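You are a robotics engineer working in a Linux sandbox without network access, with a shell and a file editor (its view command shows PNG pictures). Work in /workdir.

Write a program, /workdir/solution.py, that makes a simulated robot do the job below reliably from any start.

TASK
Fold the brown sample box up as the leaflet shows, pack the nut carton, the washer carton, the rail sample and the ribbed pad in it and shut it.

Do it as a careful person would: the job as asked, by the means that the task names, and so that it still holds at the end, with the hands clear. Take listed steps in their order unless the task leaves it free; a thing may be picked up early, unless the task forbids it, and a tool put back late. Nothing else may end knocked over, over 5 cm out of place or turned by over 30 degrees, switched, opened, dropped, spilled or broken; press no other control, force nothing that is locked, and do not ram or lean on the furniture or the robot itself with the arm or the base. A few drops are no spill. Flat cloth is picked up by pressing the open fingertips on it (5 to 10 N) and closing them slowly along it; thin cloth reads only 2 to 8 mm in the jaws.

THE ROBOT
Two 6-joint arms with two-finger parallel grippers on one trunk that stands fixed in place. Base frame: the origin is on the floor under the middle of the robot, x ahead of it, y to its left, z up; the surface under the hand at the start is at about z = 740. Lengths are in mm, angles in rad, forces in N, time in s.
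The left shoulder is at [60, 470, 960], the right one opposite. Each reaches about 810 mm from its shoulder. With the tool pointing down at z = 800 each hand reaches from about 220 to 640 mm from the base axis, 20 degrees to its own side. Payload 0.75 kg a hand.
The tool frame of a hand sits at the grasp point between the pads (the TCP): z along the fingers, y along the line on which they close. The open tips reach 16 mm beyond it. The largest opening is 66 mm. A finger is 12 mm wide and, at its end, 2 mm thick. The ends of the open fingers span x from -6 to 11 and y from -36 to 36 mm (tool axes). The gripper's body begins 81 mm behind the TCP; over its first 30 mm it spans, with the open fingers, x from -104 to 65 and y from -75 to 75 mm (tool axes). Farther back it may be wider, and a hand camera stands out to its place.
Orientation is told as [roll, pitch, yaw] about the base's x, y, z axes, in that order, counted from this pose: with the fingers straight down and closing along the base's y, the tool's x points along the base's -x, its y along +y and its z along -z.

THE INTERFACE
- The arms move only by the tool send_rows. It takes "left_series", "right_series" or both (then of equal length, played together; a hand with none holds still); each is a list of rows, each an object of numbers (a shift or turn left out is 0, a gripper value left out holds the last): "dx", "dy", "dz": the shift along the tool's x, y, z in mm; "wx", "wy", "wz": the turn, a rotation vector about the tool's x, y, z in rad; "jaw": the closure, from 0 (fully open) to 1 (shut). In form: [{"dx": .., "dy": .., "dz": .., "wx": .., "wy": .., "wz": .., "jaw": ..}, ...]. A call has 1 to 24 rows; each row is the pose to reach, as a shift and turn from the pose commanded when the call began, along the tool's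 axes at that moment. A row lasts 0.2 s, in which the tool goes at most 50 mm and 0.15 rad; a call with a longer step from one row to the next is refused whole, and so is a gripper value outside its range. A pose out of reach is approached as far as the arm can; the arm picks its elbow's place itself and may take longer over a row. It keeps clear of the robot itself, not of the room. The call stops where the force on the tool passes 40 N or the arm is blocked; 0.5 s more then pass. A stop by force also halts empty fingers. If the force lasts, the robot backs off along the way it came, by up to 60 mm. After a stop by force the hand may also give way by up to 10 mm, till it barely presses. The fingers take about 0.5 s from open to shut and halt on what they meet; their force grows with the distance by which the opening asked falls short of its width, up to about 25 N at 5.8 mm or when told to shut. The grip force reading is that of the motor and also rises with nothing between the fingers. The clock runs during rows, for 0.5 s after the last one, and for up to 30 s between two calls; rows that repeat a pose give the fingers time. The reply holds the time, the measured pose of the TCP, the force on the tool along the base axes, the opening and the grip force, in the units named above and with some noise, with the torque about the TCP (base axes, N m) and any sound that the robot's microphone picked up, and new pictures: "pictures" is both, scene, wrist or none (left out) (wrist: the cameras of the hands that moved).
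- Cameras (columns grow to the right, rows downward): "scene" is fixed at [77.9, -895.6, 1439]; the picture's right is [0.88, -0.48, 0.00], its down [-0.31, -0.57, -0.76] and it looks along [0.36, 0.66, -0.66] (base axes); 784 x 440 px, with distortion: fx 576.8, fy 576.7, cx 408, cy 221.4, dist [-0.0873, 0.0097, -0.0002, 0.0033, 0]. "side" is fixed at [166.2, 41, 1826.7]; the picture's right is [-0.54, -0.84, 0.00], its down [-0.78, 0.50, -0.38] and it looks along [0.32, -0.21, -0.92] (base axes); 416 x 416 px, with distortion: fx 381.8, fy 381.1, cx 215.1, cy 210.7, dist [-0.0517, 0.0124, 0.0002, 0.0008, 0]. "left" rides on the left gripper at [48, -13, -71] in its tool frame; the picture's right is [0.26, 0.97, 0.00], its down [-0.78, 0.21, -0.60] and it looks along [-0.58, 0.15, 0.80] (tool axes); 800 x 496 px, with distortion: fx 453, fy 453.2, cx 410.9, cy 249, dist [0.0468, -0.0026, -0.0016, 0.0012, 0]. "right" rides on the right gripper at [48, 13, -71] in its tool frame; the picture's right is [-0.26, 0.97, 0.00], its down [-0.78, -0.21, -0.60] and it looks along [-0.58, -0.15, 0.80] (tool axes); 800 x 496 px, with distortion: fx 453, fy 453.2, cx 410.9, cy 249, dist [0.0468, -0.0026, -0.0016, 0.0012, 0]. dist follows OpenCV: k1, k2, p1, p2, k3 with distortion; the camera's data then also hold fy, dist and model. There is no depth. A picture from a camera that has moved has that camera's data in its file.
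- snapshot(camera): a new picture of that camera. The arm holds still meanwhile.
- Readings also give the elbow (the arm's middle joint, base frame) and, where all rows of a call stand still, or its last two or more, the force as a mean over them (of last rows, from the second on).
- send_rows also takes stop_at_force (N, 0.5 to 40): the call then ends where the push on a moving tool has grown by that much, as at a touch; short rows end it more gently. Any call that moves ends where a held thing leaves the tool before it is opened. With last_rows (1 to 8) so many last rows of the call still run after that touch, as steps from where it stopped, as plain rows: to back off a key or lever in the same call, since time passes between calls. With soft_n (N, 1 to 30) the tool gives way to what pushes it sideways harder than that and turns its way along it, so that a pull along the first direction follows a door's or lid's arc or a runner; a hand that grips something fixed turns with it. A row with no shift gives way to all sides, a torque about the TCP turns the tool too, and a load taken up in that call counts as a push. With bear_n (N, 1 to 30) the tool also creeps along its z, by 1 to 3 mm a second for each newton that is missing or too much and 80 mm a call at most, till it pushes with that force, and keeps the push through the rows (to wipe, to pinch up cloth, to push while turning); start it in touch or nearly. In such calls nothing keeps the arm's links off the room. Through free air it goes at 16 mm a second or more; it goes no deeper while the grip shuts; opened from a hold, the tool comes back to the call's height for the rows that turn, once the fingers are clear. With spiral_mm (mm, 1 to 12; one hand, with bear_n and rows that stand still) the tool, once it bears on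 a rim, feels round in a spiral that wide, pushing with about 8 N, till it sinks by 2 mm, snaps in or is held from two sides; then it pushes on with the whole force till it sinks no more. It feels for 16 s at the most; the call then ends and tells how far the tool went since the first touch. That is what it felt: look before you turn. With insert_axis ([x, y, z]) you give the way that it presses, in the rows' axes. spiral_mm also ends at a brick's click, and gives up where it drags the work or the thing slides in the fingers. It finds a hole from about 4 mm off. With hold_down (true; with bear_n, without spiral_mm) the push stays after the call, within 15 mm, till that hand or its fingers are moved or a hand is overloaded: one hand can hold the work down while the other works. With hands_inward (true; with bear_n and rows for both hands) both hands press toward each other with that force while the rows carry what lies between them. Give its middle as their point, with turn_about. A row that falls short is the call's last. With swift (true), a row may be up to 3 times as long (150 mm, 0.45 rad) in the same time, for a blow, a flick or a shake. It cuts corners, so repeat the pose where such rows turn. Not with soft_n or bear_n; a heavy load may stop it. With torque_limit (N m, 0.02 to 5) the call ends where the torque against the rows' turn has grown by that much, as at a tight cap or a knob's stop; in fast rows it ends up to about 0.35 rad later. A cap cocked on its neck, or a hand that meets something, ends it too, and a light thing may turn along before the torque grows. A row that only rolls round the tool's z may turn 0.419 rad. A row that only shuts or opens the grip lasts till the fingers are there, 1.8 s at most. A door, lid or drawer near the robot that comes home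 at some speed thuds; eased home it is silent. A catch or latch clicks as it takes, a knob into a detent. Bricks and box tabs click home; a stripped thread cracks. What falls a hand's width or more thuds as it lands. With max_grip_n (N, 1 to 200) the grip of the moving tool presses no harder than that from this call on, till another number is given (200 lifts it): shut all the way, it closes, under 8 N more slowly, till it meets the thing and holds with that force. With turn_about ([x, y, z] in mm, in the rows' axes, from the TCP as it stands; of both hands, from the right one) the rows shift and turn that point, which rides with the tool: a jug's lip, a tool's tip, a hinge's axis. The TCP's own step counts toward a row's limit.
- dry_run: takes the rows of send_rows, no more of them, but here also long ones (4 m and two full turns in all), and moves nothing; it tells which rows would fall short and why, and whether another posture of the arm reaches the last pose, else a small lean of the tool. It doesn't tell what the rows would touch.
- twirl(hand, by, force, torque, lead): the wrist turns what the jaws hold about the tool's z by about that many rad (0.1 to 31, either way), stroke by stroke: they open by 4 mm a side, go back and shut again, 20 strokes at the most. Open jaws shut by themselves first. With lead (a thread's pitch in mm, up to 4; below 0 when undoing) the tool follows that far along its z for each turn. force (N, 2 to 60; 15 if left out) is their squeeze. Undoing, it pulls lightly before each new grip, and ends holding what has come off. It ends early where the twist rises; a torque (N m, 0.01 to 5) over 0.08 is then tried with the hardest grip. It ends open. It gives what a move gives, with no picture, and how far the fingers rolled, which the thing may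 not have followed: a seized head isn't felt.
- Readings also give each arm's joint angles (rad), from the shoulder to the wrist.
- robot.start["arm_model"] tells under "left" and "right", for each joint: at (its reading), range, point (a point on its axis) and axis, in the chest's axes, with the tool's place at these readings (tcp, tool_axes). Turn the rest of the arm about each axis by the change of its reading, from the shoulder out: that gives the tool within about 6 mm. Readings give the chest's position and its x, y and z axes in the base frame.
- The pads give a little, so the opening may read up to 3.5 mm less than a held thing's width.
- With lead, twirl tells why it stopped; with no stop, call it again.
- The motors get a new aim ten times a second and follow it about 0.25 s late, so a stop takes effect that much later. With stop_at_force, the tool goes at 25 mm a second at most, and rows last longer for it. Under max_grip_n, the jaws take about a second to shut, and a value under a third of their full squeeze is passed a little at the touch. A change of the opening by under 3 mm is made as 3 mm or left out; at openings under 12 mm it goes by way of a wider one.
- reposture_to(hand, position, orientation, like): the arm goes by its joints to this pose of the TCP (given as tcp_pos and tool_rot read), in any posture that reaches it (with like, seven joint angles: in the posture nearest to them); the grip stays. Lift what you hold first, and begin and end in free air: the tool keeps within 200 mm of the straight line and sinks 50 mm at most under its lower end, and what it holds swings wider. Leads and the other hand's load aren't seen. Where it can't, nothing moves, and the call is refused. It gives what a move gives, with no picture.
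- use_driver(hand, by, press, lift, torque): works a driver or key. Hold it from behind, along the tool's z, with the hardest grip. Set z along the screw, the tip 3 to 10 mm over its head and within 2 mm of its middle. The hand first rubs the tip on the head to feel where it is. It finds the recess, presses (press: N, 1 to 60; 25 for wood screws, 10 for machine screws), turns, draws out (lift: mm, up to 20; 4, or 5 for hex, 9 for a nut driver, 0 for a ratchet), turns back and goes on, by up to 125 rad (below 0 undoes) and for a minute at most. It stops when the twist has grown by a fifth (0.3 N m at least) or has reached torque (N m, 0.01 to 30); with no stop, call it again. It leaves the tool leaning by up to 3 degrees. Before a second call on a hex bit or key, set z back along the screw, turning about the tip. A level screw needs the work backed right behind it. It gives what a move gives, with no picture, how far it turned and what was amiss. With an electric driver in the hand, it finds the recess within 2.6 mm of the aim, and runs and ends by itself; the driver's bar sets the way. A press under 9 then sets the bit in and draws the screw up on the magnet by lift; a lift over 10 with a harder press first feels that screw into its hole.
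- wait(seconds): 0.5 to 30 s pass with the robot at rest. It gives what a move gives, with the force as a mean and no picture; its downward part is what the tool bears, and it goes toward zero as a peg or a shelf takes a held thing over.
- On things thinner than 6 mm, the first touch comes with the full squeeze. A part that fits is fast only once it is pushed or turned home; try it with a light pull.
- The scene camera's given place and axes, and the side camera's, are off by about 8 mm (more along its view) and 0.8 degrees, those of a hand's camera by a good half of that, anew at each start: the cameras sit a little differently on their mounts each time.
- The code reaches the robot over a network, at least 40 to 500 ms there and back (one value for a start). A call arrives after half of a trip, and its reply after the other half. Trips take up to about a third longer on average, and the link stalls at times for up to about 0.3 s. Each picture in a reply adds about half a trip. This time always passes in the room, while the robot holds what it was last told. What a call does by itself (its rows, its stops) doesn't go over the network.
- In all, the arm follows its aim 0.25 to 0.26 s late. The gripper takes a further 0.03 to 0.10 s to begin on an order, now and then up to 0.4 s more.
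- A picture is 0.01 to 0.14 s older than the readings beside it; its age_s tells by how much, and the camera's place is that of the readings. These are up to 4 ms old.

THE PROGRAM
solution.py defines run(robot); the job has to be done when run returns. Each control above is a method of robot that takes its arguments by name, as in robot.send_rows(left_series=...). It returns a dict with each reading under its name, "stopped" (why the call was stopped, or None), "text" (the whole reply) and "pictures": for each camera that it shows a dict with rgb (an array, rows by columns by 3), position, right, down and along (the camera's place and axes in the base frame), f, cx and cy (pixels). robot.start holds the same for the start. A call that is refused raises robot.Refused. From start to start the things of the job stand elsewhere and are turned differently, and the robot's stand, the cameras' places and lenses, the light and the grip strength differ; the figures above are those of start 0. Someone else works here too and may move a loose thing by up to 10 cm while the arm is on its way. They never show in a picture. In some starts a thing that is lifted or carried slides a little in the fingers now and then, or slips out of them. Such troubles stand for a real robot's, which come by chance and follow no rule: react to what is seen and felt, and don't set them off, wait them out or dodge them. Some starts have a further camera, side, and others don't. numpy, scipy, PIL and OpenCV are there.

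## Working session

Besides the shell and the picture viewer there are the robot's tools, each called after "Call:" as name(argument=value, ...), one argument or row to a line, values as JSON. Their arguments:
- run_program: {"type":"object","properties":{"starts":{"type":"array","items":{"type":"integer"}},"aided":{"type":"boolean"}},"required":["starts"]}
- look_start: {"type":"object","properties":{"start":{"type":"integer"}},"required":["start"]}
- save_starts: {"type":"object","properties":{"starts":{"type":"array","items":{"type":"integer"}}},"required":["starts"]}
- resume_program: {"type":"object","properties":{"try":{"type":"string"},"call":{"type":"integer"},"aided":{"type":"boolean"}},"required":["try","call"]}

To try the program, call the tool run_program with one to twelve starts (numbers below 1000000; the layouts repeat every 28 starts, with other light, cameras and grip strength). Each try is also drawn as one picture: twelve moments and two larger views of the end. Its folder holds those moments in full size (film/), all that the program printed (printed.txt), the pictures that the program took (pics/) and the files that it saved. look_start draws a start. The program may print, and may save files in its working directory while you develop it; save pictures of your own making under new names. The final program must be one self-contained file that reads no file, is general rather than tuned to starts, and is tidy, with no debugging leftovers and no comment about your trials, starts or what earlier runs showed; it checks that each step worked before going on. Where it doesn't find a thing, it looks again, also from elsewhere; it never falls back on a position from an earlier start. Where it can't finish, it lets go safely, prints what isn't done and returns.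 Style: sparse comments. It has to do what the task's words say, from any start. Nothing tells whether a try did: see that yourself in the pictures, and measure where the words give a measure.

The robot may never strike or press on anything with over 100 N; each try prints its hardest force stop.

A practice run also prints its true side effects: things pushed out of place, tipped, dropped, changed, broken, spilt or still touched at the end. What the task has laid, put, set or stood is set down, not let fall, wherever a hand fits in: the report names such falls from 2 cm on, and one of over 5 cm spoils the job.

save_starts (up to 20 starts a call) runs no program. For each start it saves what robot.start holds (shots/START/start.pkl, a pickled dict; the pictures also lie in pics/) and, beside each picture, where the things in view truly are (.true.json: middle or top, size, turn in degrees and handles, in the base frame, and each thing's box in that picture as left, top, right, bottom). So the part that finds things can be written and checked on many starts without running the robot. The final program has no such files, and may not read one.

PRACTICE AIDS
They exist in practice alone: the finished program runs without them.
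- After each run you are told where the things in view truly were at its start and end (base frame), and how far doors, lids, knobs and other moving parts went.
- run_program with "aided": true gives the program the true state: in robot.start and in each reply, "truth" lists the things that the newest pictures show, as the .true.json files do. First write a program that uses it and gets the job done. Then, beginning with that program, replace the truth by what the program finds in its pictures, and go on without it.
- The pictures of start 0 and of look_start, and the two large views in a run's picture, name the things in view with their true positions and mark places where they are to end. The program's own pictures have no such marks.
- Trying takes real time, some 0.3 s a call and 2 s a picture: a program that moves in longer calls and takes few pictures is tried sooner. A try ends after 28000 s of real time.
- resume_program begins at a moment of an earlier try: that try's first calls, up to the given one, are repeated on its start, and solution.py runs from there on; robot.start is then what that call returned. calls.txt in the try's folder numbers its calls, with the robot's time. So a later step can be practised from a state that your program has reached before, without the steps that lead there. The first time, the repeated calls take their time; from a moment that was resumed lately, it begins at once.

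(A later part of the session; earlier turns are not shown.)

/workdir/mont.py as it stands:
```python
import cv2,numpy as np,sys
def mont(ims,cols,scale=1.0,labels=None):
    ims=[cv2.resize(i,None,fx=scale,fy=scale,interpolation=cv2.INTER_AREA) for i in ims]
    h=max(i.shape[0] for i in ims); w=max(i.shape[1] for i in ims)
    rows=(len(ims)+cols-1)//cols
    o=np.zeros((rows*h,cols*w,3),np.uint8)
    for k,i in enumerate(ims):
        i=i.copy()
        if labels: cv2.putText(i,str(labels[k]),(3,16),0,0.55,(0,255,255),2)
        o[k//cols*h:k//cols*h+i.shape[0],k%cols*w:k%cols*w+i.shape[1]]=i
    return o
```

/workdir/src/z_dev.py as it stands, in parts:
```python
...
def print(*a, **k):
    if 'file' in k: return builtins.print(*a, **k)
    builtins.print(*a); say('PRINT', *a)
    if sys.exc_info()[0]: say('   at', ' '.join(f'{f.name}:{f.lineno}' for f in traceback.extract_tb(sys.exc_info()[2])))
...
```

```bash
cd /workdir; cat src/c_see.py src/d_box.py
```

```text
# ---------------------------------------------------------------- seeing

MAP_CELL = 4.0
MAP_X, MAP_Y = np.meshgrid(np.arange(100, 900, MAP_CELL), np.arange(-700, 700, MAP_CELL), indexing='ij')


def sample(image, pixels):
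    pixels = pixels.astype(np.float32)
    return cv2.remap(image.astype(np.float32), pixels[..., 0], pixels[..., 1], cv2.INTER_LINEAR)


def cells(points):
    """Map indices of points on the table."""
    index = np.rint((points[..., :2] - [MAP_X[0, 0], MAP_Y[0, 0]]) / MAP_CELL).astype(int)
    return index[..., 0].clip(0, MAP_X.shape[0] - 1), index[..., 1].clip(0, MAP_X.shape[1] - 1)


def fill_hull(mask, pixels):
    cv2.fillConvexPoly(mask, cv2.convexHull(np.rint(pixels * 8).astype(np.int32)), 1, shift=3)


class View:
    """A hand camera's picture, with its colours told relative to the table's green."""

    def __init__(self, hand, picture):
        self.hand, self.opening, self.lens = hand, hand.opening, picture
        axes = Rotation.from_matrix(camera_axes(picture) @ hand.mount[1].T).as_matrix()
        self.q = hand.inverse(np.asarray(picture['position']) - axes @ hand.mount[0], axes)
        self.rgb = cv2.GaussianBlur(np.asarray(picture['rgb'], np.float32), (0, 0), 0.9)
        self.size = self.rgb.shape[:2]
        red, green, blue = np.log(self.rgb + 4).transpose(2, 0, 1)
        tone = np.stack([red - green, blue - green, green], -1)
        clear = FINGERS.silhouette(self, self.fingers(hand.mount_error)) == 0
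        greenish = tone[clear & (tone[..., 0] < -0.13) & (tone[..., 1] < -0.08) & (green > 3.6)]
        if len(greenish) > 8000 or hand.green is None:
            hand.green = np.median(greenish, 0) if len(greenish) else np.array([-0.23, -0.24, 4.7])
        self.red, self.blue, self.light = (tone - hand.green).transpose(2, 0, 1)
        self.clear = clear
        lit = clear & (self.light > -1.0)
        self.table = lit & (self.red < 0.14) & (abs(self.blue) < 0.17)
        self.card = lit & (abs(self.red - 0.42) < 0.22) & (abs(self.blue + 0.12) < 0.24)

    def fingers(self, mount_error):
        place, axes = self.hand.mount[0] + mount_error[:3], turn(mount_error[3:]) @ self.hand.mount[1]
        return np.array([axes.T] * 2), (np.outer([0.5, -0.5], self.opening * V) - place) @ axes

    def camera(self):
        return self.hand.camera(self.q, self.hand.offsets, self.hand.mount_error)

    def project(self, points):
        """Pixels of points given in the camera's axes."""
        k1, k2, p1, p2, _ = self.lens['dist']
        x, y = (np.clip(points[..., k] / np.maximum(points[..., 2], 1), -6, 6) for k in (0, 1))
        r2 = np.minimum(x * x + y * y, 1.5)
        gain = 1 + k1 * r2 + k2 * r2 * r2
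        x, y = x * gain + 2 * p1 * x * y + p2 * (r2 + 2 * x * x), y * gain + p1 * (r2 + 2 * y * y) + 2 * p2 * x * y
        return np.stack([self.lens['cx'] + self.lens['f'] * x, self.lens['cy'] + self.lens['fy'] * y], -1)

    def on_table(self, pixel, height):
        """Where the ray through a pixel comes down to that height; None if it is too far for how low the camera is."""
        place, axes = self.camera()
        ray = axes @ [(pixel[0] - self.lens['cx']) / self.lens['f'], (pixel[1] - self.lens['cy']) / self.lens['fy'], 1]
        drop = place[2] - TABLE_Z - height
        return place - ray * drop / ray[2] if unit(ray)[2] < -np.clip(drop / 250, 0.2, 0.45) else None

    def top_down(self, image, height=0.0):
        place, axes = self.camera()
        points = (np.stack([MAP_X, MAP_Y, np.full_like(MAP_X, TABLE_Z + height)], -1) - place) @ axes
        return sample(image, self.project(points))


class Shape:
    """Convex parts, given by their corners and sampled along their edges."""

    def __init__(self, parts):
        rows = []
        for part, corners in enumerate(parts):
            hull = ConvexHull(corners)
            for (face, k), other in np.ndenumerate(hull.neighbors):
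                first, second = hull.equations[[face, other], :3]
                if face < other and first @ second < 0.9999:
                    a, b = hull.points[np.delete(hull.simplices[face], k)]
                    rows += [[part, 0 < t < 1, *(a + t * (b - a)), *unit(b - a), *first, *second]
                             for t in np.linspace(0, 1, int(norm(b - a) / 4) + 2)]
        rows = np.array(rows)
        self.part, self.inner = rows[:, 0].astype(int), rows[:, 1] > 0
        self.vectors = rows[:, 2:].reshape(-1, 4, 3)

    def placed(self, poses, chosen=slice(None)):
        """Points, edge directions and the two face normals, for poses (axes, origins) of the parts."""
        axes, origins = poses[0][self.part[chosen]], poses[1][self.part[chosen]]
        points, along, first, second = np.einsum('nij,nkj->kni', axes, self.vectors[chosen])
        return points + origins, along, first, second

    def silhouette(self, view, poses, chosen=True):
        points = self.placed(poses)[0]
        pixels, mask = view.project(points), np.zeros(view.size, np.uint8)
        for part in np.unique(self.part[(points[:, 2] > 10) & chosen]):
            fill_hull(mask, pixels[(self.part == part) & (points[:, 2] > 10)])
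        return mask


def prism(outline, height):
    return [(u, v, z) for u, v in outline for z in (0, height)]


FINGER = np.array([(-1.63, -0.09, 15.85), (6.82, 0.08, 16.24), (8.4, 2.24, 15), (-1.6, 2.2, 15),
                   (-25.1, 6.2, -51), (21.3, 28.8, -48.2), (21, 7, -48), (-25, 28, -51)])
FINGERS = Shape([FINGER, FINGER * [1, -1, 1]])


def in_camera(camera, frame, poses):
    place, axes = camera
    return axes.T @ frame.axes @ poses[0], (frame.point(poses[1]) - place) @ axes


def match_edges(view, shape, poses, inside, outside, span, usable):
    """For the samples on the shape's silhouette, the nearest step from inside to outside."""
    points, along, first, second = shape.placed(poses)
    pixels = view.project(points)
    normals = unit(view.project(points + along) - pixels)[:, ::-1] * [1, -1]
    normals *= np.sign(((view.project(points + first + second) - pixels) * normals).sum(1))[:, None]
    rim = ((points * first).sum(1) * (points * second).sum(1) < 0) & (points[:, 2] > 30) & shape.inner & usable
    rim &= (pixels > 0).all(1) & (pixels < view.size[::-1]).all(1)
    rim &= sample(shape.silhouette(view, poses), pixels[:, None] + normals[:, None] * [[3], [7]]).max(1) < 0.1
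    chosen = np.flatnonzero(rim)
    if not len(chosen):
        return chosen, pixels[chosen], normals[chosen], 0
    offsets = np.arange(-span - 3, span + 3.1, 0.5)
    lines = pixels[chosen, None] + normals[chosen, None] * offsets[:, None]
    rgb, within, without = (sample(image, lines) for image in (view.rgb, inside, outside))
    strength = norm(rgb[:, 8:-4] - rgb[:, 4:-8], axis=2) * (within[:, :-12] > 0.5) * (without[:, 12:] > 0.5)
    strength /= 1 + (offsets[6:-6] / span) ** 2
    best, found = strength.argmax(1), strength.max(1) > 5
    seen = ((within + without)[:, [0, -1]] > 0.5).all(1)
    return chosen[found], lines[found, best[found] + 6], normals[chosen[found]], int((seen | found).sum())


Fit = namedtuple('Fit', 'x covariance inliers share')


def fit_edges(view, shape, place, sigma, inside, outside, spans, usable=True):
    """Adjust the parameters of place(x), a priori zero +- sigma, till the shape's edges match the picture."""
    sigma = np.array(sigma, float)
    x = np.zeros(len(sigma))
    for span in spans:
        chosen, pixels, normals, seen = match_edges(view, shape, place(x), inside, outside, span, usable)
        scale = max(span / 4, 1.0)

        def misfit(y):
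            return ((view.project(shape.placed(place(y), chosen)[0]) - pixels) * normals).sum(1)

        slopes = np.array([(misfit(x + d) - misfit(x - d)) / (2 * d.sum()) for d in np.diag(sigma / 100)])
        for _ in range(5):
            errors = misfit(x)
            weighted = slopes * 0.2 / (scale ** 2 + errors ** 2)
            covariance = np.linalg.inv(weighted @ slopes.T + np.diag(sigma ** -2))
            x = x - covariance @ (weighted @ errors + x / sigma ** 2)
    inliers = int((abs(misfit(x)) < 2).sum())
    return Fit(x, covariance, inliers, inliers / max(seen, 1))


# ---------------------------------------------------------------- the box

def rectangle(u0, u1, v0, v1):
    return [(u0, v0), (u1, v0), (u1, v1), (u0, v1)]


def mirrored(outline, s):
    return [(s * u, v) for u, v in outline]


CARD = 3.0
HINGE_Z = 1.4
WALL = 48.0
LID = 143.1

# Each panel: the one it hangs on, a point of its hinge, the way it points when flat, its outline.
Panel = namedtuple('Panel', 'parent hinge out outline')
PANELS = {
    'floor': Panel(None, None, None, rectangle(-96.3, 96.3, -76.6, 76.6)),
    'front wall': Panel('floor', -76.6 * V, -V, rectangle(-97.8, 97.8, -124.6, -76.6)),
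    'wall top': Panel('front wall', -124.6 * V, -V, rectangle(-93.5, 93.5, -131.5, -124.6)),
    'inner wall': Panel('wall top', -131.5 * V, -V, [(-93.4, -131.5), (93.4, -131.5), (91.5, -176.1), (-91.5, -176.1)]),
    'back wall': Panel('floor', 76.6 * V, V, rectangle(-96, 96, 76.6, 124.5)),
    'lid': Panel('back wall', 124.5 * V, V, rectangle(-92, 92, 124.5, 267.6)),
    'flap': Panel('lid', 267.6 * V, V, [(-86.9, 267.6), (86.9, 267.6), (75.2, 306.9), (-75.2, 306.9)]),
}
for _s in (1, -1):
    PANELS['tab', _s] = Panel('inner wall', -176.1 * V, -V, rectangle(37.3 * _s, 69.5 * _s, -179.1, -176.1))
    PANELS['side', _s] = Panel('floor', 96.3 * _s * U, _s * U, rectangle(96.3 * _s, 144.9 * _s, -73.3, 73.3))
    PANELS['front ear', _s] = Panel(('side', _s), -73.3 * V, -V, mirrored(
        [(99.5, -73.3), (143, -73.3), (143, -111.8), (133, -131.8), (99.5, -131.8)], _s))
    PANELS['back ear', _s] = Panel(('side', _s), 73.3 * V, V, mirrored(
        [(99.4, 73.3), (142.4, 73.3), (142.4, 108.7), (132.4, 128.6), (99.4, 128.6)], _s))
    PANELS['wing', _s] = Panel('lid', 92 * _s * U, _s * U, mirrored(
        [(92, 130.5), (104.6, 135), (117.4, 148.2), (131.6, 174.1), (131.6, 245.2), (92, 260.6)], _s))
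BOX = Shape([prism(panel.outline, CARD) for panel in PANELS.values()])


def panel_poses(angles):
    poses = {}
    for name, panel in PANELS.items():
        axes, origin = poses.get(panel.parent, (np.eye(3), np.zeros(3)))
        if angles.get(name):
            hinge, fold = panel.hinge + HINGE_Z * Z, turn(np.radians(angles[name]) * np.cross(panel.out, Z))
            axes, origin = axes @ fold, origin + axes @ (hinge - fold @ hinge)
        poses[name] = axes, origin
    return tuple(np.array(column) for column in zip(*poses.values()))


FLAT = panel_poses({})


def footprint(frame, outlines):
    mask = np.zeros(MAP_X.shape, np.uint8)
    for outline in outlines:
        points = frame.point(np.pad(outline, ((0, 0), (0, 1))))
        fill_hull(mask, (points[:, 1::-1] - [MAP_Y[0, 0], MAP_X[0, 0]]) / MAP_CELL)
    return mask


def blank_print(frame):
    return footprint(frame, [panel.outline for panel in PANELS.values()])


def find_blank(views):
    """Coarse pose of the flat blank, from anywhere on the table."""
    votes = [view.top_down(view.card.astype(float) - view.table) for view in views]
    evidence = sum(votes) / (sum(map(abs, votes)) + 0.5)
    middle, half, best = np.array(MAP_X.shape) // 2, 90, (0, None)
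    for yaw in np.radians(np.arange(0, 360, 3)):
        inside = blank_print(Frame(MAP_X[tuple(middle)], MAP_Y[tuple(middle)], yaw))
        pattern = 2.0 * inside - cv2.dilate(inside, np.ones((17, 17)))
        pattern = pattern[middle[0] - half:middle[0] + half + 1, middle[1] - half:middle[1] + half + 1]
        score = cv2.filter2D(evidence, -1, pattern, borderType=cv2.BORDER_CONSTANT) / abs(pattern).sum()
        cell = np.unravel_index(score.argmax(), score.shape)
        if score[cell] > best[0]:
            best = score[cell], (MAP_X[cell], MAP_Y[cell], yaw)
    if best[0] < 0.25:
        raise Trouble('the flat box is not to be seen')
    x, y, yaw = best[1]
    return Frame(x, y, wrap(yaw, np.pi), 1 if np.cos(yaw) > 0 else -1)


def carried_by(names):
    """Which samples of the box's edges lie on these panels or on those that hang on them."""
    carried = set(names)
    for name, panel in PANELS.items():
        if panel.parent in carried:
            carried.add(name)
    return np.array([name in carried for name in PANELS])[BOX.part]


def refit_box(view, frame, angles, spans, ignored=()):
    """The pose of the box and the angles of its bent hinges, from values close by; None if it isn't there."""
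    (place, axes), bent = view.camera(), [name for name in angles if angles[name]]

    def state(x):
        return frame.moved(x[:3]), {**angles, **{name: angles[name] + d for name, d in zip(bent, x[9:])}}

    def placed(x):
        moved, changed = state(x)
        return in_camera((place + x[3:6], turn(x[6:9]) @ axes), moved, panel_poses(changed))

    sigma = [10, 10, 0.04] + [0.6] * 3 + [0.002] * 3 + [3] * len(bent)
    fit = fit_edges(view, BOX, placed, sigma, view.card, view.table, spans, ~carried_by(ignored))
    return state(fit.x) if fit.inliers >= 25 and fit.share >= 0.6 else None


def agreement(view, frame, angles, ignored=()):
    """How well the box's silhouette covers the card and spares the table."""
    inside = BOX.silhouette(view, in_camera(view.camera(), frame, panel_poses(angles)), ~carried_by(ignored)) > 0
    return np.count_nonzero(inside & view.card) - np.count_nonzero(inside & view.table)


def read_hinge(view, frame, angles, name, ignored):
    """A hinge's angle, by the silhouette and by the contrast along the panel's edges."""
    contrast = np.hypot(*np.gradient(view.light)) * cv2.erode(view.clear.astype(np.uint8), np.ones((9, 9)))
    own = BOX.part == list(PANELS).index(name)

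    def score(angle):
        guess = {**angles, name: angle}
        points = BOX.placed(in_camera(view.camera(), frame, panel_poses(guess)), own)[0]
        edges = np.minimum(sample(contrast, view.project(points)[None]), 0.06).mean()
        return agreement(view, frame, guess, ignored) + 30000 * edges

    return max(np.arange(-50 if angles[PANELS[name].parent] > 45 else 0, 112, 2.0), key=score)


def locate_box(view, frame, angles, unsure):
    """The pose of the box and its hinge angles; those named unsure may be anything."""
    spans = 24, 12, 6, 4
    for _ in range(2):
        start, guess = unsure and refit_box(view, frame, angles, spans, unsure) or (frame, angles)
        for k, name in enumerate(unsure):
            guess = {**guess, name: read_hinge(view, start, guess, name, unsure[k + 1:])}
        state = refit_box(view, start, guess, spans)
        if state:
            return state
        pose = climb(lambda p: agreement(view, Frame(*p, frame.flip), guess), frame.pose, [30, 30, 0.15])
        frame = Frame(*pose, frame.flip)
    return None


class Calibration:
    """Joint offsets and camera mounts of both arms, from pictures of the flat blank."""

    SIGMA = np.array([0.04] * 6 + [3.5] * 3 + [0.007] * 3)
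    NOISE = np.diag(np.array([0.5] * 3 + [0.002] * 3) ** 2)

    def __init__(self, hands):
        self.hands, self.frames, self.sightings, self.mounts = hands, [], [], []

    def add_fingers(self, view):
        dark = (view.light < -0.8) | (view.light < -0.3) & (view.blue > 0.1)
        ground = (view.light > -0.8) & (abs(view.blue + 0.05) < 0.2)
        fit = fit_edges(view, FINGERS, view.fingers, self.SIGMA[6:], dark, ground, (35, 20, 10, 5, 3))
        if fit.inliers >= 22 and fit.share >= 0.85:
            self.mounts.append((view.hand, fit.x, np.linalg.inv(np.linalg.cholesky(fit.covariance + 4 * self.NOISE))))

    def add_blank(self, view, spans):
        """Find the camera relative to the blank, which lies at about the newest of self.frames."""
        frame, (place, axes) = self.frames[-1], view.camera()

        def camera(x):
            return place + x[:3], turn(x[3:]) @ axes

        fit = fit_edges(view, BOX, lambda x: in_camera(camera(x), frame, FLAT),
                        [20] * 3 + [0.06] * 3, view.card, view.table, spans)
        if fit.inliers < 50 or fit.share < 0.7:
            return False
        whiten = np.linalg.inv(np.linalg.cholesky(fit.covariance + self.NOISE))
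        self.sightings.append((view.hand, view.q, len(self.frames) - 1, frame, camera(fit.x), whiten))
        return True

    def solve(self):
        def split(x):
            errors = dict(zip(self.hands, x[:24].reshape(2, 12)))
            return errors, [frame.moved(d) for frame, d in zip(self.frames, x[24:].reshape(-1, 3))]

        def residuals(x):
            errors, frames = split(x)
            terms = [whiten @ (errors[hand][6:] - seen) for hand, seen, whiten in self.mounts]
            for hand, q, k, then, (seen_place, seen_axes), whiten in self.sightings:
                place, axes = hand.camera(q, errors[hand][:6], errors[hand][6:])
                swing = then.axes @ frames[k].axes.T @ axes @ seen_axes.T
                terms.append(whiten @ np.r_[then.point(frames[k].local(place)) - seen_place, turn_vector(swing)])
            return np.concatenate([x / sigma] + [term / (1 + term @ term / 40) ** 0.35 for term in terms])

        sigma = np.r_[self.SIGMA, self.SIGMA, [100, 100, 0.5] * len(self.frames)]
        start = np.concatenate([np.r_[hand.offsets, hand.mount_error] for hand in self.hands])
        x = least_squares(residuals, np.pad(start, (0, len(sigma) - 24)), x_scale=sigma, max_nfev=15).x
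        errors, self.frames = split(x)
        for hand in self.hands:
            hand.offsets, hand.mount_error = errors[hand][:6], errors[hand][6:]
            hand.aim = hand.tip()
        return self.frames[-1]
```

```bash
cd /workdir; cat src/e_items.py src/z_dev.py src/zz_exp.py; cat build.sh resume.py fk_all.sh; ls runs | tail -12
```

```text
# ---------------------------------------------------------------- the samples

def purple(view):
    return (view.blue > 0.42) & (view.red > 0.15) & (view.light > -1.2)


def yellow(view):
    overexposed = (view.rgb[..., 1] > 222) & (view.blue < 0.05) & (abs(view.red - 0.22) < 0.09)
    return (view.blue + 0.8 * abs(view.red - 0.35) < -0.3) & (view.light > -0.8) | overexposed


def pale(view):
    return (abs(view.red - 0.2) < 0.2) & (abs(view.blue - 0.24) < 0.17) & (view.light > -0.15) & ~view.table


def black(view):
    return (view.light < -0.9) | (view.light < -0.3) & (view.red > 0.1) & (abs(view.blue - 0.3) < 0.17)


Item = namedtuple('Item', 'name size colour label')
ITEMS = (Item('nut carton', (62, 42, 19), purple, True), Item('washer carton', (62, 42, 19), yellow, True),
         Item('rail sample', (80, 20, 20), pale, False), Item('ribbed pad', (45, 45, 18), black, False))
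Sighting = namedtuple('Sighting', 'frame size score')


def outline(size, margin=0):
    return rectangle(-size[0] / 2 - margin, size[0] / 2 + margin, -size[1] / 2 - margin, size[1] / 2 + margin)


def fit_block(view, coloured, size, centre):
    """Lay a block of that size over the pixels that have its colours, and then on its edges."""
    place, axes = view.camera()
    corners, rim = np.array(prism(outline(size), size[2])), np.array(prism(outline(size, 5), size[2]))
    distance = max((centre - place) @ axes[:, 2], 60)
    radius = int(norm(size) * view.lens['f'] / distance) + 10
    corner = view.project((centre - place) @ axes).astype(int) - radius
    bare = (view.table | view.card) & ~coloured
    own, clear, ground = (cv2.warpAffine(image.astype(np.float32), np.c_[np.eye(2), -corner], (2 * radius,) * 2)
                          for image in (coloured, view.clear, bare))
    gap = int(4 * view.lens['f'] / distance) * 2 + 1
    own = cv2.morphologyEx(own, cv2.MORPH_CLOSE, cv2.getStructuringElement(cv2.MORPH_ELLIPSE, (gap, gap)))
    ground *= 1 - own

    def drawn(pose, points):
        mask = np.zeros(own.shape, np.float32)
        fill_hull(mask, view.project((Frame(*pose).point(points) - place) @ axes) - corner)
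        return mask

    def score(pose):
        return np.vdot(0.3 * drawn(pose, corners[1::2]) + drawn(pose, corners), own - ground)

    def placed(change):
        return in_camera((place, axes), Frame(*pose + change), (np.eye(3)[None], np.zeros((1, 3))))

    pose = climb(score, max(([*centre[:2], yaw] for yaw in np.arange(12) * np.pi / 12), key=score), [10, 10, 0.25])
    spans = [max(mm * view.lens['f'] / distance, 3) for mm in (9, 5, 2.5, 1.2)]
    pose = pose + fit_edges(view, Shape([corners]), placed, [8, 8, 0.15], view.clear & ~bare, bare, spans).x
    top, ring = drawn(pose, corners[1::2]), drawn(pose, rim) - drawn(pose, corners)
    shown = np.vdot(top + ring, clear) / max((top + ring).sum(), 1)
    filled = np.vdot(top, own) / max(np.vdot(top, clear), 1)
    apart = np.vdot(ring, ground) / max(np.vdot(ring, clear), 1)
    return Sighting(Frame(*pose), size, filled + apart + shown if min(shown, filled, apart + 0.1) > 0.7 else 0)


def sight_item(view, item, near=None, radius=0):
    """The best match for the item in a picture, within the radius of a place if one is given."""
    seed = (item.colour(view) & view.clear).astype(np.uint8)
    seed = cv2.morphologyEx(cv2.morphologyEx(seed, cv2.MORPH_OPEN, np.ones((2, 2))), cv2.MORPH_CLOSE, np.ones((7, 7)))
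    own = (item.colour(view) | (pale(view) & item.label)) & view.clear
    _, _, stats, centres = cv2.connectedComponentsWithStats(seed)
    sightings = []
    for area, pixel in zip(stats[1:, cv2.CC_STAT_AREA], centres[1:]):
        centre = view.on_table(pixel, 14)
        if centre is None or not (170 < centre[0] < 840 and abs(centre[1]) < 660):
            continue
        area = area * (norm(centre - view.camera()[0]) / view.lens['f']) ** 2 / np.prod(item.size[:2])
        if 0.12 < area < 4 and (near is None or norm((centre - near)[:2]) < radius):
            sightings.append(fit_block(view, own, item.size, centre))
    return max((sighting for sighting in sightings if sighting.score), key=lambda s: s.score, default=None)


Grasp = namedtuple('Grasp', 'tip axes strain')
GRIP_Z = 7.0
# In the tool's axes from the tip: where to hover for two looks, and balls of 35 mm round the gripper's body.
HOVER, CLOSE_BY = np.array([(30, 0, -110), (26, 0, -52)])
BODY = np.array([(45, 0, -100), (-5, 50, -105), (-5, -50, -105), (-85, 0, -128), (0, 0, -170), (0, 0, -230)])
PLATFORM = (-500, -900, -500), (180, 900, 93)
RAISED_LID = (-100, 70, 0), (100, 212, 185)


def clearance(tip, axes, frame, block):
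    """How far the body of a hand that comes down to the tip stays from a block."""
    points = frame.local(tip + np.vstack([BODY, BODY + HOVER]) @ axes.T)
    return norm(points - points.clip(*block), axis=1).min() - 35


def choose_grasp(hand, sighting, lean, room, box):
    """Across the thing's width with the given lean if possible, else the least strained way to reach it."""
    length, width, height = sighting.size
    tip, grasps = sighting.frame.point(grip_point(sighting)), []
    for quarter in range(0, 4, 1 if length == width else 2):
        for skew in (0, 12, -12, 24, -24):
            for leaning in (lean, 0, 20, 30, 38):
                wanted = sighting.frame.axes @ turn(np.radians(90 * quarter + skew) * Z) @ tool(0, -leaning)
                if norm(hand.arm(tip, wanted)) > REACH + 40:
                    continue
                axes = hand.lean_in(tip, wanted)
                q, extra = hand.joints(tip, axes), np.degrees(norm(turn_vector(axes.T @ wanted)))
                if q[4] < 0.3 or abs(q[5]) > 2.75 or abs(q[3]) > 2.0 or abs(axes[2, 0]) > 0.66:
                    continue
                space = room[cells(tip + np.outer([-40, -32, 32, 40], axes[:, 1]))].min()
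                strain = abs(skew) + 2 * extra + 0.5 * abs(leaning - lean)
                strain += 2 * max(5 - clearance(tip, axes, TABLE, PLATFORM), 0)
                if box:
                    strain += max(12 - clearance(tip, axes, box, RAISED_LID), 0)
                grasps.append((strain + 2 * max(8 - space, 0) + abs(q[5]) + abs(q[3]), Grasp(tip, axes, strain)))
    if not grasps:
        raise Trouble(f'the {hand.name} hand cannot reach it')
    return min(grasps, key=lambda pair: pair[0])[1]


def grip_point(sighting):
    return (sighting.size[2] - 19 + GRIP_Z) * Z


def distance_to(mask):
    """For each cell of the map, how far it is from the mask."""
    return cv2.distanceTransform((mask == 0).astype(np.uint8), cv2.DIST_L2, 5) * MAP_CELL


def edge_points(size):
    return np.array([(a * size[0] / 2, b * size[1] / 2, 0) for a in (-1, -0.5, 0, 0.5, 1) for b in (-1, 0, 1)])


# ================================================================ DEV
import pickle, sys, traceback, time
np.set_printoptions(precision=1, suppress=True, linewidth=200)
LOG = open('out.txt', 'w')
def say(*a): print(*a, file=LOG, flush=True)
NAMES = {'left side': ('side', -1), 'right side': ('side', 1), 'left front ear': ('front ear', -1), 'right front ear': ('front ear', 1),
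         'left back ear': ('back ear', -1), 'right back ear': ('back ear', 1), 'left lid wing': ('wing', -1), 'right lid wing': ('wing', 1), 'lid flap': 'flap'}
def caller():
    out = []
    for f in traceback.extract_stack():
        if f.name not in ('move', 'send', 'call', 'caller', 'view', 'run', 'wait', '<module>', '<listcomp>', 'spy_view', 'wrapper') and f.filename == caller.__code__.co_filename: out.append(f'{f.name}:{f.lineno}')
    return out[-1] if out else '-'
class Spy:
    def __init__(s, robot): s.robot = robot; s.start = robot.start; s.log = []; s.ang = {}; s.things = {}; s.job = None; s.views = []; s.t = 0; s.note(robot.start)
    def note(s, r):
        t = r.get('truth'); o = []
        for x in (t['things'] if isinstance(t, dict) else t or []):
            n = x['name'][17:]; old = s.things.get(x['name']); s.things[x['name']] = x
            if 'now' in x:
                if abs(x['now'] - s.ang.get(n, 0)) > 1.5: o.append(f"{n}={x['now']:.0f}"); s.ang[n] = x['now']
            elif x['name'] in ('brown sample box', 'nut carton', 'washer carton', 'rail sample', 'ribbed pad', 'leaflet'):
                k = f"{x['name'].split()[-1 if x['name'][0] == 'b' else 0]} {[int(c) for c in x['centre']]} {x.get('yaw', 0):.0f}/{x.get('tilt')}"
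                if k != s.ang.get(x['name']): o.append(k); s.ang[x['name']] = k
        if o: say('      truth', ', '.join(o))
    def __getattr__(s, name):
        if name == 'Refused': return s.robot.Refused
        def call(**k):
            r = getattr(s.robot, name)(**k); s.t = r.get('time_s', s.t)
            d = {a: b for a, b in r.items() if a != 'pictures'}; d['call'] = name; d['pictures'] = {c: {a: b for a, b in p.items() if a != 'rgb'} for c, p in r.get('pictures', {}).items()}
            if s.job: d['sent'] = {h.name: h.sent for h in s.job.arms.hands}; d['slack'] = {h.name: h.slack for h in s.job.arms.hands}
            s.log.append(d)
            for l in r['text'].split('\n'):
                if l and not re.match(r'(stop|time_s|left_|right_|chest |taken|\w+ joints allow)', l): say('   !', l[:200])
            if r.get('stopped'): say('   STOP', r['stopped'][:100])
            s.note(r); return r
        return call
def spy_on(robot):
    spy = Spy(robot); move, view = Arms.move, Arms.view
    def wrapper(arms, frame, paths, **k):
        try: move(arms, frame, paths, **k)
        finally:
            o = []
            for h in paths:
                p, R = h.tip(); o.append(f"{h.name[0]} {frame.local(h.aim[0] + h.aim[1][:, 1] * h.finger * h.width / 2).round()} lag {(p - h.aim[0]) @ frame.axes} w{h.opening}")
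                if spy.log: spy.log[-1].setdefault('qerr', {})[h.name] = (h.joints(p, R) - h.joints(*h.aim), h.joints(*h.aim), h.slack, h.force, h.lag(h.links(h.joints(*h.aim))[0][3]))
            say(f'#{len(spy.log)} {caller()} t={spy.t}', ' | '.join(o))
    def spy_view(arms, hand):
        v = view(arms, hand); j = spy.job; v.n = len(spy.log)
        spy.views.append(dict(n=v.n, hand=hand.name, opening=hand.opening, offsets=hand.offsets, mount_error=hand.mount_error, green=hand.green, box=j.box and (*j.box.pose, j.box.flip), angles=dict(j.angles), things=dict(spy.things), by=caller()))
        return v
    Arms.move, Arms.view = wrapper, spy_view
    return spy
def report(job):
    say('CAL box', job.box.pose[:2], np.degrees(job.box.pose[2]).round(1), job.box.flip, 'sightings', len(job.calibration.sightings), 'mounts', len(job.calibration.mounts))
    for h in job.arms.hands: say('   ', h.name, h.offsets.round(3).tolist(), h.mount_error[:3], np.degrees(h.mount_error[3:]))
def dump_state(job):
    A = job.arms; hs = {h.name: {k: v for k, v in vars(h).items() if k != 'mate'} for h in A.hands}
    fr = lambda f: (*f.pose, f.flip)
    return dict(hands=hs, box=fr(job.box), angles=dict(job.angles), unsure=list(job.unsure), free=np.packbits(job.free), clicks=A.clicks,
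                places={i.name: (fr(s.frame), s.size) for i, s in job.places.items()}, packed=[i.name for i in job.packed], t=0)
def load_state(robot, spy, S):
    job = Job.__new__(Job); A = Arms.__new__(Arms); A.robot = spy; A.clicks = S['clicks']; hs = []
    for n in ('left', 'right'): h = Hand.__new__(Hand); vars(h).update(S['hands'][n]); hs.append(h)
    A.left, A.right = A.hands = tuple(hs); A.left.mate, A.right.mate = A.right, A.left
    init = Arms.__new__; keep = Arms.__init__
    Arms.__new__ = staticmethod(lambda c, r: A); Arms.__init__ = lambda s, r: None
    job.__init__(spy); Arms.__init__ = keep
    by = {i.name: i for i in ITEMS}
    job.box = Frame(*S['box']); job.angles = S['angles']; job.unsure = S['unsure']; job.free = np.unpackbits(S['free'])[:MAP_X.size].reshape(MAP_X.shape) > 0
    job.places = {by[n]: Sighting(Frame(*f), size, 1) for n, (f, size) in S['places'].items()}; job.packed = [by[n] for n in S['packed']]
    job.fore, job.aft = (A.right, A.left)[::job.box.flip]
    return job
STATE = None
import builtins
def print(*a, **k):
    if 'file' in k: return builtins.print(*a, **k)
    builtins.print(*a); say('PRINT', *a)
    if sys.exc_info()[0]: say('   at', ' '.join(f'{f.name}:{f.lineno}' for f in traceback.extract_tb(sys.exc_info()[2])))
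def run(robot):
    spy = spy_on(robot); spy.states = {}
    if STATE:
        import base64, zlib
        S = pickle.loads(zlib.decompress(base64.b64decode(STATE))); job = spy.job = load_state(robot, spy, S); spy.log = [{}] * S['n']
    else: job = spy.job = Job(spy)
    try: experiment(job, spy)
    except Exception: say(traceback.format_exc())
    finally: pickle.dump(dict(log=spy.log, views=spy.views, states=spy.states, final={h.name: (h.offsets, h.mount_error) for h in job.arms.hands}), open('log.pkl', 'wb'))
def watch(job, spy):
    look = job.look
    def wrapper(hand, way):
        unknown = job.unsure; view = look(hand, way); T = {NAMES.get(k[17:], k[17:]): v.get('now') for k, v in spy.things.items()}; fl = lambda n: (n[0], n[1] * job.box.flip) if isinstance(n, tuple) else n
        say('LOOK', len(spy.log), job.box.pose[:2], np.degrees(job.box.pose[2]).round(1), ' '.join(f"{''.join(map(str, n))}={a:.0f}/{T.get(fl(n)) or 0:.0f}{'?' * (n in unknown)}" for n, a in job.angles.items() if n in unknown or abs(a - (T.get(fl(n)) or a)) > 5.5))
        spy.states[len(spy.log)] = dump_state(job)
        return view
    job.look = wrapper
    note = job.note_item
    def noted(item, views, *a):
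        ok = note(item, views, *a); t = spy.things.get(item.name, {}); s = job.places.get(item)
        if len(views) == 1 or not ok: say('SEE', len(spy.log), item.name, ok and f"{s.frame.pose[:2]} {np.degrees(s.frame.pose[2]):.0f} {s.size} {s.score:.2f}", t.get('centre'), t.get('yaw'))
        return ok
    job.note_item = noted
def steps(job, spy, first=0, last=99):
    for k, (name, step) in list(enumerate(job.steps()))[first:last]:
        say('STEP', k, name, len(spy.log))
        if job.box: spy.states[len(spy.log)] = dump_state(job)
        if not job.attempt(name, step): print('Not done', name); return
        if k == 0: report(job); say({i.name: s.frame.pose[:2].round() for i, s in job.places.items()})
    print('done', spy.t)
def experiment(job, spy):
    watch(job, spy); steps(job, spy)
cat /workdir/src/[a-y]_*.py /workdir/src/z_dev.py /workdir/src/zz_exp.py > /workdir/solution.py; python3 -m py_compile /workdir/solution.py
# resume.py run call [file with experiment]: builds solution.py that starts from the saved state
import sys,pickle,glob,base64,zlib,os
d=sorted(glob.glob('/workdir/runs/'+sys.argv[1]+'*'))[-1]; n=int(sys.argv[2]); S=pickle.load(open(d+'/log.pkl','rb'))['states'][n]; S['n']=n
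os.system('sh /workdir/build.sh')
body=open(sys.argv[3]).read() if os.path.exists(sys.argv[3]) else 'def experiment(job, spy):\n    watch(job, spy); '+sys.argv[3]+'\n'
open('/workdir/solution.py','a').write('STATE = %r\n'%base64.b64encode(zlib.compress(pickle.dumps(S))).decode()+body); print(d,n)
mkdir -p /tmp/fk; for st in "$@"; do echo $st; done | xargs -P 8 -I{} sh -c 'mkdir -p /tmp/fk/{}; FKDIR=/tmp/fk/{} python3 /workdir/fake2.py {} c > /tmp/fk/{}/log 2>&1'
045_start23
045_start29
046_start29
046_start3
047_start3
048_start3
049_start3
050_start3
051_start11
051_start20
051_start21
051_start6
```

```bash
cd /workdir; python3 -c "
import pickle
s=pickle.load(open('shots/3/start.pkl','rb'))
for h in ('left','right'):
    m=s['arm_model'][h]
    print(h, type(m))
    if isinstance(m,dict):
        for k,v in m.items(): print(' ',k,v)
" | cut -c1-900; cat t6.py; cat t7.py; cat forces.py
```

```text
left <class 'dict'>
  at [0.89256, 0.21712, 0.0, 1.27496, 0.00105, 1.66661, 0.88925]
  range [[-3.05433, 3.05433], [-1.81514, 1.22173], [0.0, 0.0], [0.03491, 3.10669], [-3.05433, 3.05433], [-1.8326, 2.19911], [-3.05433, 3.05433]]
  point [[60.0, 470.0, -48.0], [60.0, 470.0, 0.0], [60.0, 470.0, 0.0], [137.0, 374.4, 280.1], [262.1, 219.1, 295.8], [324.7, 141.5, 303.7], [323.5, 142.8, 199.0]]
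  axis [[0.0, 0.0, -1.0], [0.7787, 0.6274, 0.0], [0.0, 0.0, 0.0], [0.7787, 0.6274, 0.0], [-0.6254, 0.7763, -0.0786], [0.7788, 0.6273, -0.0011], [0.0115, -0.0126, 0.9999]]
  slides [False, False, False, False, False, False, False]
  tcp [322.4, 144.0, 104.0]
  tool_axes [[-0.9999, 0.0026, 0.0108], [0.0028, 0.9999, 0.0126], [-0.0107, 0.0126, -0.9999]]
right <class 'dict'>
  at [0.71558, 0.15708, 0.0, 1.55177, 0.00017, 1.4495, 0.71157]
  range [[-3.05433, 3.05433], [-1.81514, 1.22173], [0.0, 0.0], [0.03491, 3.10669], [-3.05433, 3.05433], [-1.8326, 2.19911], [-3.05433, 3.05433]]
  point [[60.0, -470.0, -48.1], [60.0, -470.0, 0.0], [60.0, -470.0, 0.0], [139.8, -400.6, 287.0], [289.3, -270.7, 259.5], [364.1, -205.7, 245.7], [362.7, -206.8, 141.0]]
  axis [[0.0, 0.0, 1.0], [-0.656, 0.7547, 0.0], [0.0, 0.0, 0.0], [-0.656, 0.7547, 0.0], [0.7476, 0.6498, -0.1376], [-0.656, 0.7548, 0.0002], [-0.0127, -0.0108, -0.9999]]
  slides [False, False, False, False, False, False, False]
  tcp [361.6, -207.9, 46.0]
  tool_axes [[-0.9999, -0.003, 0.0119], [-0.0031, 0.9999, -0.0108], [-0.0119, -0.0108, -0.9999]]
from core import *
import core
ims=[]
for a in sys.argv[1:]:
    pre,n,k=a.split(':'); r=Run(pre); v=r.view(int(n),True); it=ITEMS[int(k)]; s=sight_item(v,it); im=np.asarray(v.lens['rgb'])[...,::-1].copy(); o=im.copy()
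    o[v.table]=(0,140,0); o[v.card]=(0,120,220); o[pale(v)]=(255,255,255); o[it.colour(v)]=(255,0,255)
    c,ax=v.camera(); f=s.frame if s else Frame(*v.m['things'][it.name]['centre'][:2],np.radians(v.m['things'][it.name]['yaw'])); q=v.project((f.point(prism(outline(it.size),it.size[2]))-c)@ax)
    for x in (im,o): cv2.polylines(x,[q[1::2].round().astype(np.int32)],True,(0,0,255) if s else (255,0,0))
    m=q.mean(0).astype(int); R=int(np.ptp(q,axis=0).max()*.8)+5
    ims+=[cv2.resize(cv2.getRectSubPix(x,(2*R,2*R),tuple(map(float,m))),(220,220))[::-1,::-1] for x in (im,o)]
    x,y=q[1::2].mean(0).astype(int); sl=np.s_[max(y-8,0):y+8,max(x-8,0):x+8]; print(a,s and round(s.score,2),[np.median(z[sl]).round(2) for z in (v.red,v.blue,v.light)])
cv2.imwrite('v/m.png',mont(ims,8))
# overlay of the true/estimated box model on logged views: t7.py run:n ...
from core import *
NAMES = {'left side': ('side', -1), 'right side': ('side', 1), 'left front ear': ('front ear', -1), 'right front ear': ('front ear', 1),
         'left back ear': ('back ear', -1), 'right back ear': ('back ear', 1), 'left lid wing': ('wing', -1), 'right lid wing': ('wing', 1), 'lid flap': 'flap'}
def true_angles(m):
    fl=m['box'][3]; A=dict.fromkeys(PANELS,0.)
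    for k,v in m['things'].items():
        if 'now' in v and k.startswith('brown'):
            n=NAMES.get(k[17:],k[17:]); A[(n[0],n[1]*fl) if isinstance(n,tuple) else n]=v['now']
    return A
def draw(v,frame,ang,im,c=(0,0,255)):
    p=BOX.placed(in_camera(v.camera(),frame,panel_poses(ang)))[0]; px=v.project(p[p[:,2]>20])
    for x,y in px: cv2.circle(im,(int(799-x),int(495-y)),1,c,-1)
    return im
if __name__=='__main__':
    ims=[]
    for a in sys.argv[1:]:
        r,n,*o=a.split(':'); R=Run(r); v=R.view(int(n)); im=bgr(v).copy()
        if o: draw(v,Frame(*v.m['box']),true_angles(v.m),im)
        ims.append(cv2.resize(im,(600,372),interpolation=cv2.INTER_AREA))
    while len(ims)%2: ims.append(ims[0]*0)
    cv2.imwrite('v/m.png',np.vstack([np.hstack(ims[i:i+2]) for i in range(0,len(ims),2)]))
import sys,pickle,glob,re,numpy as np,collections
R=collections.OrderedDict(); ds=[d for p in sys.argv[2:] for d in sorted(glob.glob(f'/workdir/runs/{p}*'))]
for k,d in enumerate(ds):
    L=pickle.load(open(d+'/log.pkl','rb'))['log']
    for l in open(d+'/out.txt'):
        m=re.match(r'#(\d+) (\S+)',l)
        if m:
            e=L[int(m[1])-1]
            for h in ('left','right'):
                f=np.linalg.norm(e.get(h+'_ft_force',[0]))
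                if f>float(sys.argv[1]): R.setdefault(m[2],[]).append(f'{d.split("start")[1]}{h[0]}:{f:.0f}')
for k,v in R.items(): print(k,' '.join(v)[:170])
```

```bash
cd /workdir; python3 t6.py 051_start6:37:2 051_start6:42:2; python3 t7.py 051_start6:37 051_start6:42 && cp v/m.png v/m2.png; python3 t6.py 051_start6:37:2 051_start6:42:2 >/dev/null; grep -n "SEE" runs/051_start*/out.txt | cut -c1-170; cat t5.py t11.py core.py
```

```text
051_start6:37:2 None [np.float32(0.12), np.float32(0.18), np.float32(0.43)]
051_start6:42:2 None [np.float32(0.13), np.float32(0.18), np.float32(0.49)]
runs/051_start11/out.txt:18:SEE 24 nut carton [355.9 134.9] 171 (62, 42, 19) 2.96 [355.0, 132.0, 749.0] -8.0
runs/051_start11/out.txt:20:SEE 26 nut carton [355.9 135.2] 171 (62, 42, 19) 2.97 [355.0, 132.0, 749.0] -8.0
runs/051_start11/out.txt:39:SEE 38 nut carton [324.7 324.9] 22 (62, 42, 19) 2.96 [326.0, 323.0, 749.0] 22.0
runs/051_start11/out.txt:41:SEE 40 nut carton [324.4 325.4] 22 (62, 42, 19) 2.95 [326.0, 323.0, 749.0] 22.0
runs/051_start11/out.txt:45:SEE 44 washer carton [483.5 214.3] 48 (62, 42, 19) 2.93 [482.0, 213.0, 749.0] -132.0
runs/051_start11/out.txt:47:SEE 46 washer carton [483.5 214.4] 48 (62, 42, 19) 2.94 [482.0, 213.0, 749.0] -132.0
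runs/051_start11/out.txt:66:SEE 58 washer carton [523.3 332.1] 48 (62, 42, 19) 2.92 [523.0, 331.0, 749.0] -132.0
runs/051_start11/out.txt:68:SEE 60 washer carton [523.3 332.3] 47 (62, 42, 19) 2.94 [523.0, 331.0, 749.0] -132.0
runs/051_start11/out.txt:72:SEE 64 rail sample [ 311.3 -392.8] 55 (80, 20, 20) 2.84 [307.0, -397.0, 750.0] -124.0
runs/051_start11/out.txt:74:SEE 66 rail sample [ 311.2 -392.7] 55 (80, 20, 20) 2.77 [307.0, -397.0, 750.0] -124.0
runs/051_start11/out.txt:92:SEE 78 rail sample [ 362.6 -441.8] 54 (80, 20, 20) 2.87 [358.0, -445.0, 750.0] -125.0
runs/051_start11/out.txt:94:SEE 80 rail sample [ 362.4 -441.7] 54 (80, 20, 20) 2.84 [358.0, -445.0, 750.0] -125.0
runs/051_start11/out.txt:98:SEE 84 ribbed pad [ 763.5 -331.2] 27 (45, 45, 18) 2.84 [760.0, -336.0, 749.0] -153.0
runs/051_start11/out.txt:100:SEE 86 ribbed pad [ 761.4 -332.7] 26 (45, 45, 18) 2.80 [760.0, -336.0, 749.0] -153.0
runs/051_start11/out.txt:118:SEE 98 ribbed pad [ 615.7 -379.8] 24 (45, 45, 18) 2.90 [613.0, -383.0, 749.0] -156.0
runs/051_start11/out.txt:120:SEE 100 ribbed pad [ 615.8 -379.9] 23 (45, 45, 18) 2.89 [613.0, -383.0, 749.0] -156.0
runs/051_start20/out.txt:18:SEE 23 nut carton [695.8 303.9] 100 (62, 42, 19) 2.91 [701.0, 294.0, 749.0] -84.0
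runs/051_start20/out.txt:20:SEE 25 nut carton [695.8 304. ] 99 (62, 42, 19) 2.83 [701.0, 294.0, 749.0] -84.0
runs/051_start20/out.txt:39:SEE 37 nut carton [613.3 376.1] 106 (62, 42, 19) 2.94 [617.0, 367.0, 749.0] -75.0
runs/051_start20/out.txt:41:SEE 39 nut carton [612.9 375.7] 105 (62, 42, 19) 2.95 [617.0, 367.0, 749.0] -75.0
runs/051_start20/out.txt:45:SEE 43 washer carton [554.6 281.2] 99 (62, 42, 19) 2.93 [557.0, 275.0, 749.0] -82.0
runs/051_start20/out.txt:47:SEE 45 washer carton [554.6 281.1] 99 (62, 42, 19) 2.92 [557.0, 275.0, 749.0] -82.0
runs/051_start20/out.txt:65:SEE 57 washer carton [572.8 291.1] 129 (62, 42, 19) 2.93 [575.0, 286.0, 749.0] -52.0
runs/051_start20/out.txt:67:SEE 59 washer carton [572.5 291.1] 129 (62, 42, 19) 2.92 [575.0, 286.0, 749.0] -52.0
runs/051_start21/out.txt:18:SEE 24 nut carton [581.  222.3] 57 (62, 42, 19) 2.93 [587.0, 223.0, 749.0] -123.0
runs/051_start21/out.txt:20:SEE 26 nut carton [581.3 221.9] 57 (62, 42, 19) 2.90 [587.0, 223.0, 749.0] -123.0
runs/051_start21/out.txt:39:SEE 38 nut carton [589.7 301. ] 56 (62, 42, 19) 2.94 [596.0, 302.0, 749.0] -123.0
runs/051_start21/out.txt:41:SEE 40 nut carton [589.6 301.4] 57 (62, 42, 19) 2.91 [596.0, 302.0, 749.0] -123.0
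runs/051_start6/out.txt:18:SEE 23 rail sample [ 273.  -319.6] 68 (80, 20, 20) 2.72 [280.0, -317.0, 750.0] -109.0
runs/051_start6/out.txt:20:SEE 25 rail sample [ 272.7 -319.8] 68 (80, 20, 20) 2.74 [280.0, -317.0, 750.0] -109.0
runs/051_start6/out.txt:38:SEE 37 rail sample False [346.0, -346.0, 750.0] -112.0
runs/051_start6/out.txt:40:SEE 39 rail sample [ 338.2 -347.6] 67 (80, 20, 20) 2.89 [346.0, -346.0, 750.0] -112.0
runs/051_start6/out.txt:43:SEE 42 rail sample False [346.0, -346.0, 750.0] -112.0
runs/051_start6/out.txt:45:SEE 44 rail sample [ 338.2 -347.5] 67 (80, 20, 20) 2.90 [346.0, -346.0, 750.0] -112.0
runs/051_start6/out.txt:48:SEE 47 rail sample False [346.0, -346.0, 750.0] -112.0
runs/051_start6/out.txt:50:SEE 49 rail sample [ 338.1 -347.4] 67 (80, 20, 20) 2.88 [346.0, -346.0, 750.0] -112.0
runs/051_start6/out.txt:53:SEE 52 rail sample False [346.0, -346.0, 750.0] -112.0
runs/051_start6/out.txt:55:SEE 54 rail sample [ 338.3 -347.8] 67 (80, 20, 20) 2.90 [346.0, -346.0, 750.0] -112.0
runs/051_start6/out.txt:58:SEE 57 rail sample False [346.0, -346.0, 750.0] -112.0
runs/051_start6/out.txt:60:SEE 59 rail sample [ 338.3 -347.7] 67 (80, 20, 20) 2.87 [346.0, -346.0, 750.0] -112.0
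runs/051_start6/out.txt:63:SEE 62 rail sample False [346.0, -346.0, 750.0] -112.0
runs/051_start6/out.txt:65:SEE 64 rail sample [ 337.8 -347.9] 67 (80, 20, 20) 2.89 [346.0, -346.0, 750.0] -112.0
runs/051_start6/out.txt:68:SEE 67 rail sample False [346.0, -346.0, 750.0] -112.0
runs/051_start6/out.txt:70:SEE 69 rail sample [ 337.9 -347.5] 67 (80, 20, 20) 2.90 [346.0, -346.0, 750.0] -112.0
runs/051_start6/out.txt:73:SEE 72 rail sample False [346.0, -346.0, 750.0] -112.0
runs/051_start6/out.txt:75:SEE 74 rail sample [ 338.1 -347.6] 67 (80, 20, 20) 2.90 [346.0, -346.0, 750.0] -112.0
from core import *
for pre in sys.argv[1:]:
    r=Run(pre); res={i.name:[] for i in ITEMS}; t=time.time()
    for m in r.meta[:20]:
        v=r.view(m,True)
        for it in ITEMS:
            s=sight_item(v,it); T=r.meta[-1]['things'][it.name] if it.name not in m['things'] else m['things'][it.name]
            if s: d=s.frame.pose[:2]-T['centre'][:2]; res[it.name].append(f"{m['n']}:({d[0]:.0f},{d[1]:.0f},{wrap(np.degrees(s.frame.pose[2])-T['yaw'],90 if it.size[0]==45 else 180):.0f}) {s.score:.2f}")
    print(pre,round(time.time()-t,1))
    for k,x in res.items(): print('  ',k[:4],' '.join(x))
# item fits on approach views: current fit versus edge refinement
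from core import *
def refine(view,s,item):
    block=Shape([prism(outline(s.size),s.size[2])]); cam=view.camera(); ground=view.table|view.card
    own=(item.colour(view)|(pale(view)&item.label))&view.clear
    fit=fit_edges(view,block,lambda x: in_camera(cam,s.frame.moved(x),(np.eye(3)[None],np.zeros((1,3)))),[8,8,.15],view.clear&(own|~ground),ground&~own,(30,15,8,4))
    return s.frame.moved(fit.x),fit
ims=[]
for pre in sys.argv[1:]:
    r=Run(pre)
    for m in r.meta:
        if m['by'].split(':')[0] not in ('approach','follow'): continue
        v=r.view(m); c,ax=v.camera(); tip=v.hand.forward(v.q)[0]
        it=min(ITEMS,key=lambda i:norm(np.array(m['things'][i.name]['centre'][:2])-tip[:2]-60*v.hand.forward(v.q)[1][:2,2])); T=m['things'][it.name]
        s=sight_item(v,it,np.array([*T['centre'][:2],740.]),60)
        if not s: print(m['n'],it.name,'none'); continue
        f,fit=refine(v,s,it); e=lambda f:np.r_[f.pose[:2]-T['centre'][:2],wrap(np.degrees(f.pose[2])-T['yaw'],90 if it.size[0]==45 else 180)].round(1)
        print(m['n'],it.name[:4],round(tip[2]-756),e(s.frame),round(s.score,2),e(f),fit.inliers,round(fit.share,2))
        im=np.asarray(v.lens['rgb'])[...,::-1].copy()
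        for g,colr in ((s.frame,(0,0,255)),(f,(255,255,0))):
            q=v.project((g.point(prism(outline(it.size),it.size[2]))-c)@ax); cv2.polylines(im,[cv2.convexHull(q.round().astype(np.int32))],True,colr)
        mm=q.mean(0); R=int(np.ptp(q,axis=0).max()*.7)+5; ims.append(cv2.resize(cv2.getRectSubPix(im,(2*R,2*R),tuple(map(float,mm))),(240,240),interpolation=cv2.INTER_AREA)[::-1,::-1].copy())
cv2.imwrite('v/m.png',mont(ims[:30],5))
import glob,json,pickle,sys,time,os
exec(''.join(open(f).read() for f in sorted(glob.glob('/workdir/src/[a-y]_*.py'))))
from mont import mont
np.set_printoptions(precision=2,suppress=True,linewidth=200)
def loadpic(path):
    c=json.load(open(path[:-4]+'.json')); c['rgb']=cv2.imread(path)[:,:,::-1].copy(); return c
class Dummy:
    def __init__(s,st): s.start=pickle.load(open(f'/workdir/shots/{st}/start.pkl','rb'))
def classes(v):
    im=v.rgb[...,::-1].astype(np.uint8).copy(); o=im.copy()
    o[v.table]=(0,160,0); o[v.card]=(0,120,220); o[~v.clear]=o[~v.clear]//2+np.array([90,0,0],np.uint8)
    return o[::-1,::-1]
class Run:
    def __init__(s,pre):
        s.d=sorted(glob.glob(f'/workdir/runs/{pre}*'))[-1]; s.st=int(s.d.split('start')[1]); D=pickle.load(open(s.d+'/log.pkl','rb')); s.log,s.meta,s.final=D['log'],D['views'],D['final']
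        s.arms=Arms(Dummy(s.st if os.path.exists(f'/workdir/shots/{s.st}') else 0))
    def view(s,m,final=False):
        if isinstance(m,int): m=[x for x in s.meta if x['n']==m][0]
        h=getattr(s.arms,m['hand']); h.opening=m['opening']; h.green=m['green']; h.offsets,h.mount_error=s.final[h.name] if final else (m['offsets'],m['mount_error'])
        v=View(h,loadpic([f for f in sorted(glob.glob(s.d+'/pics/*.png'),key=lambda f:int(os.path.basename(f).split('_')[0])) if '/000_' not in f][[x['n'] for x in s.meta].index(m['n'])-len(s.meta)])); v.m=m; return v
def bgr(v,g=.8): return (255*(np.asarray(v.lens['rgb'])[::-1,::-1,::-1]/255)**g).astype(np.uint8)
```

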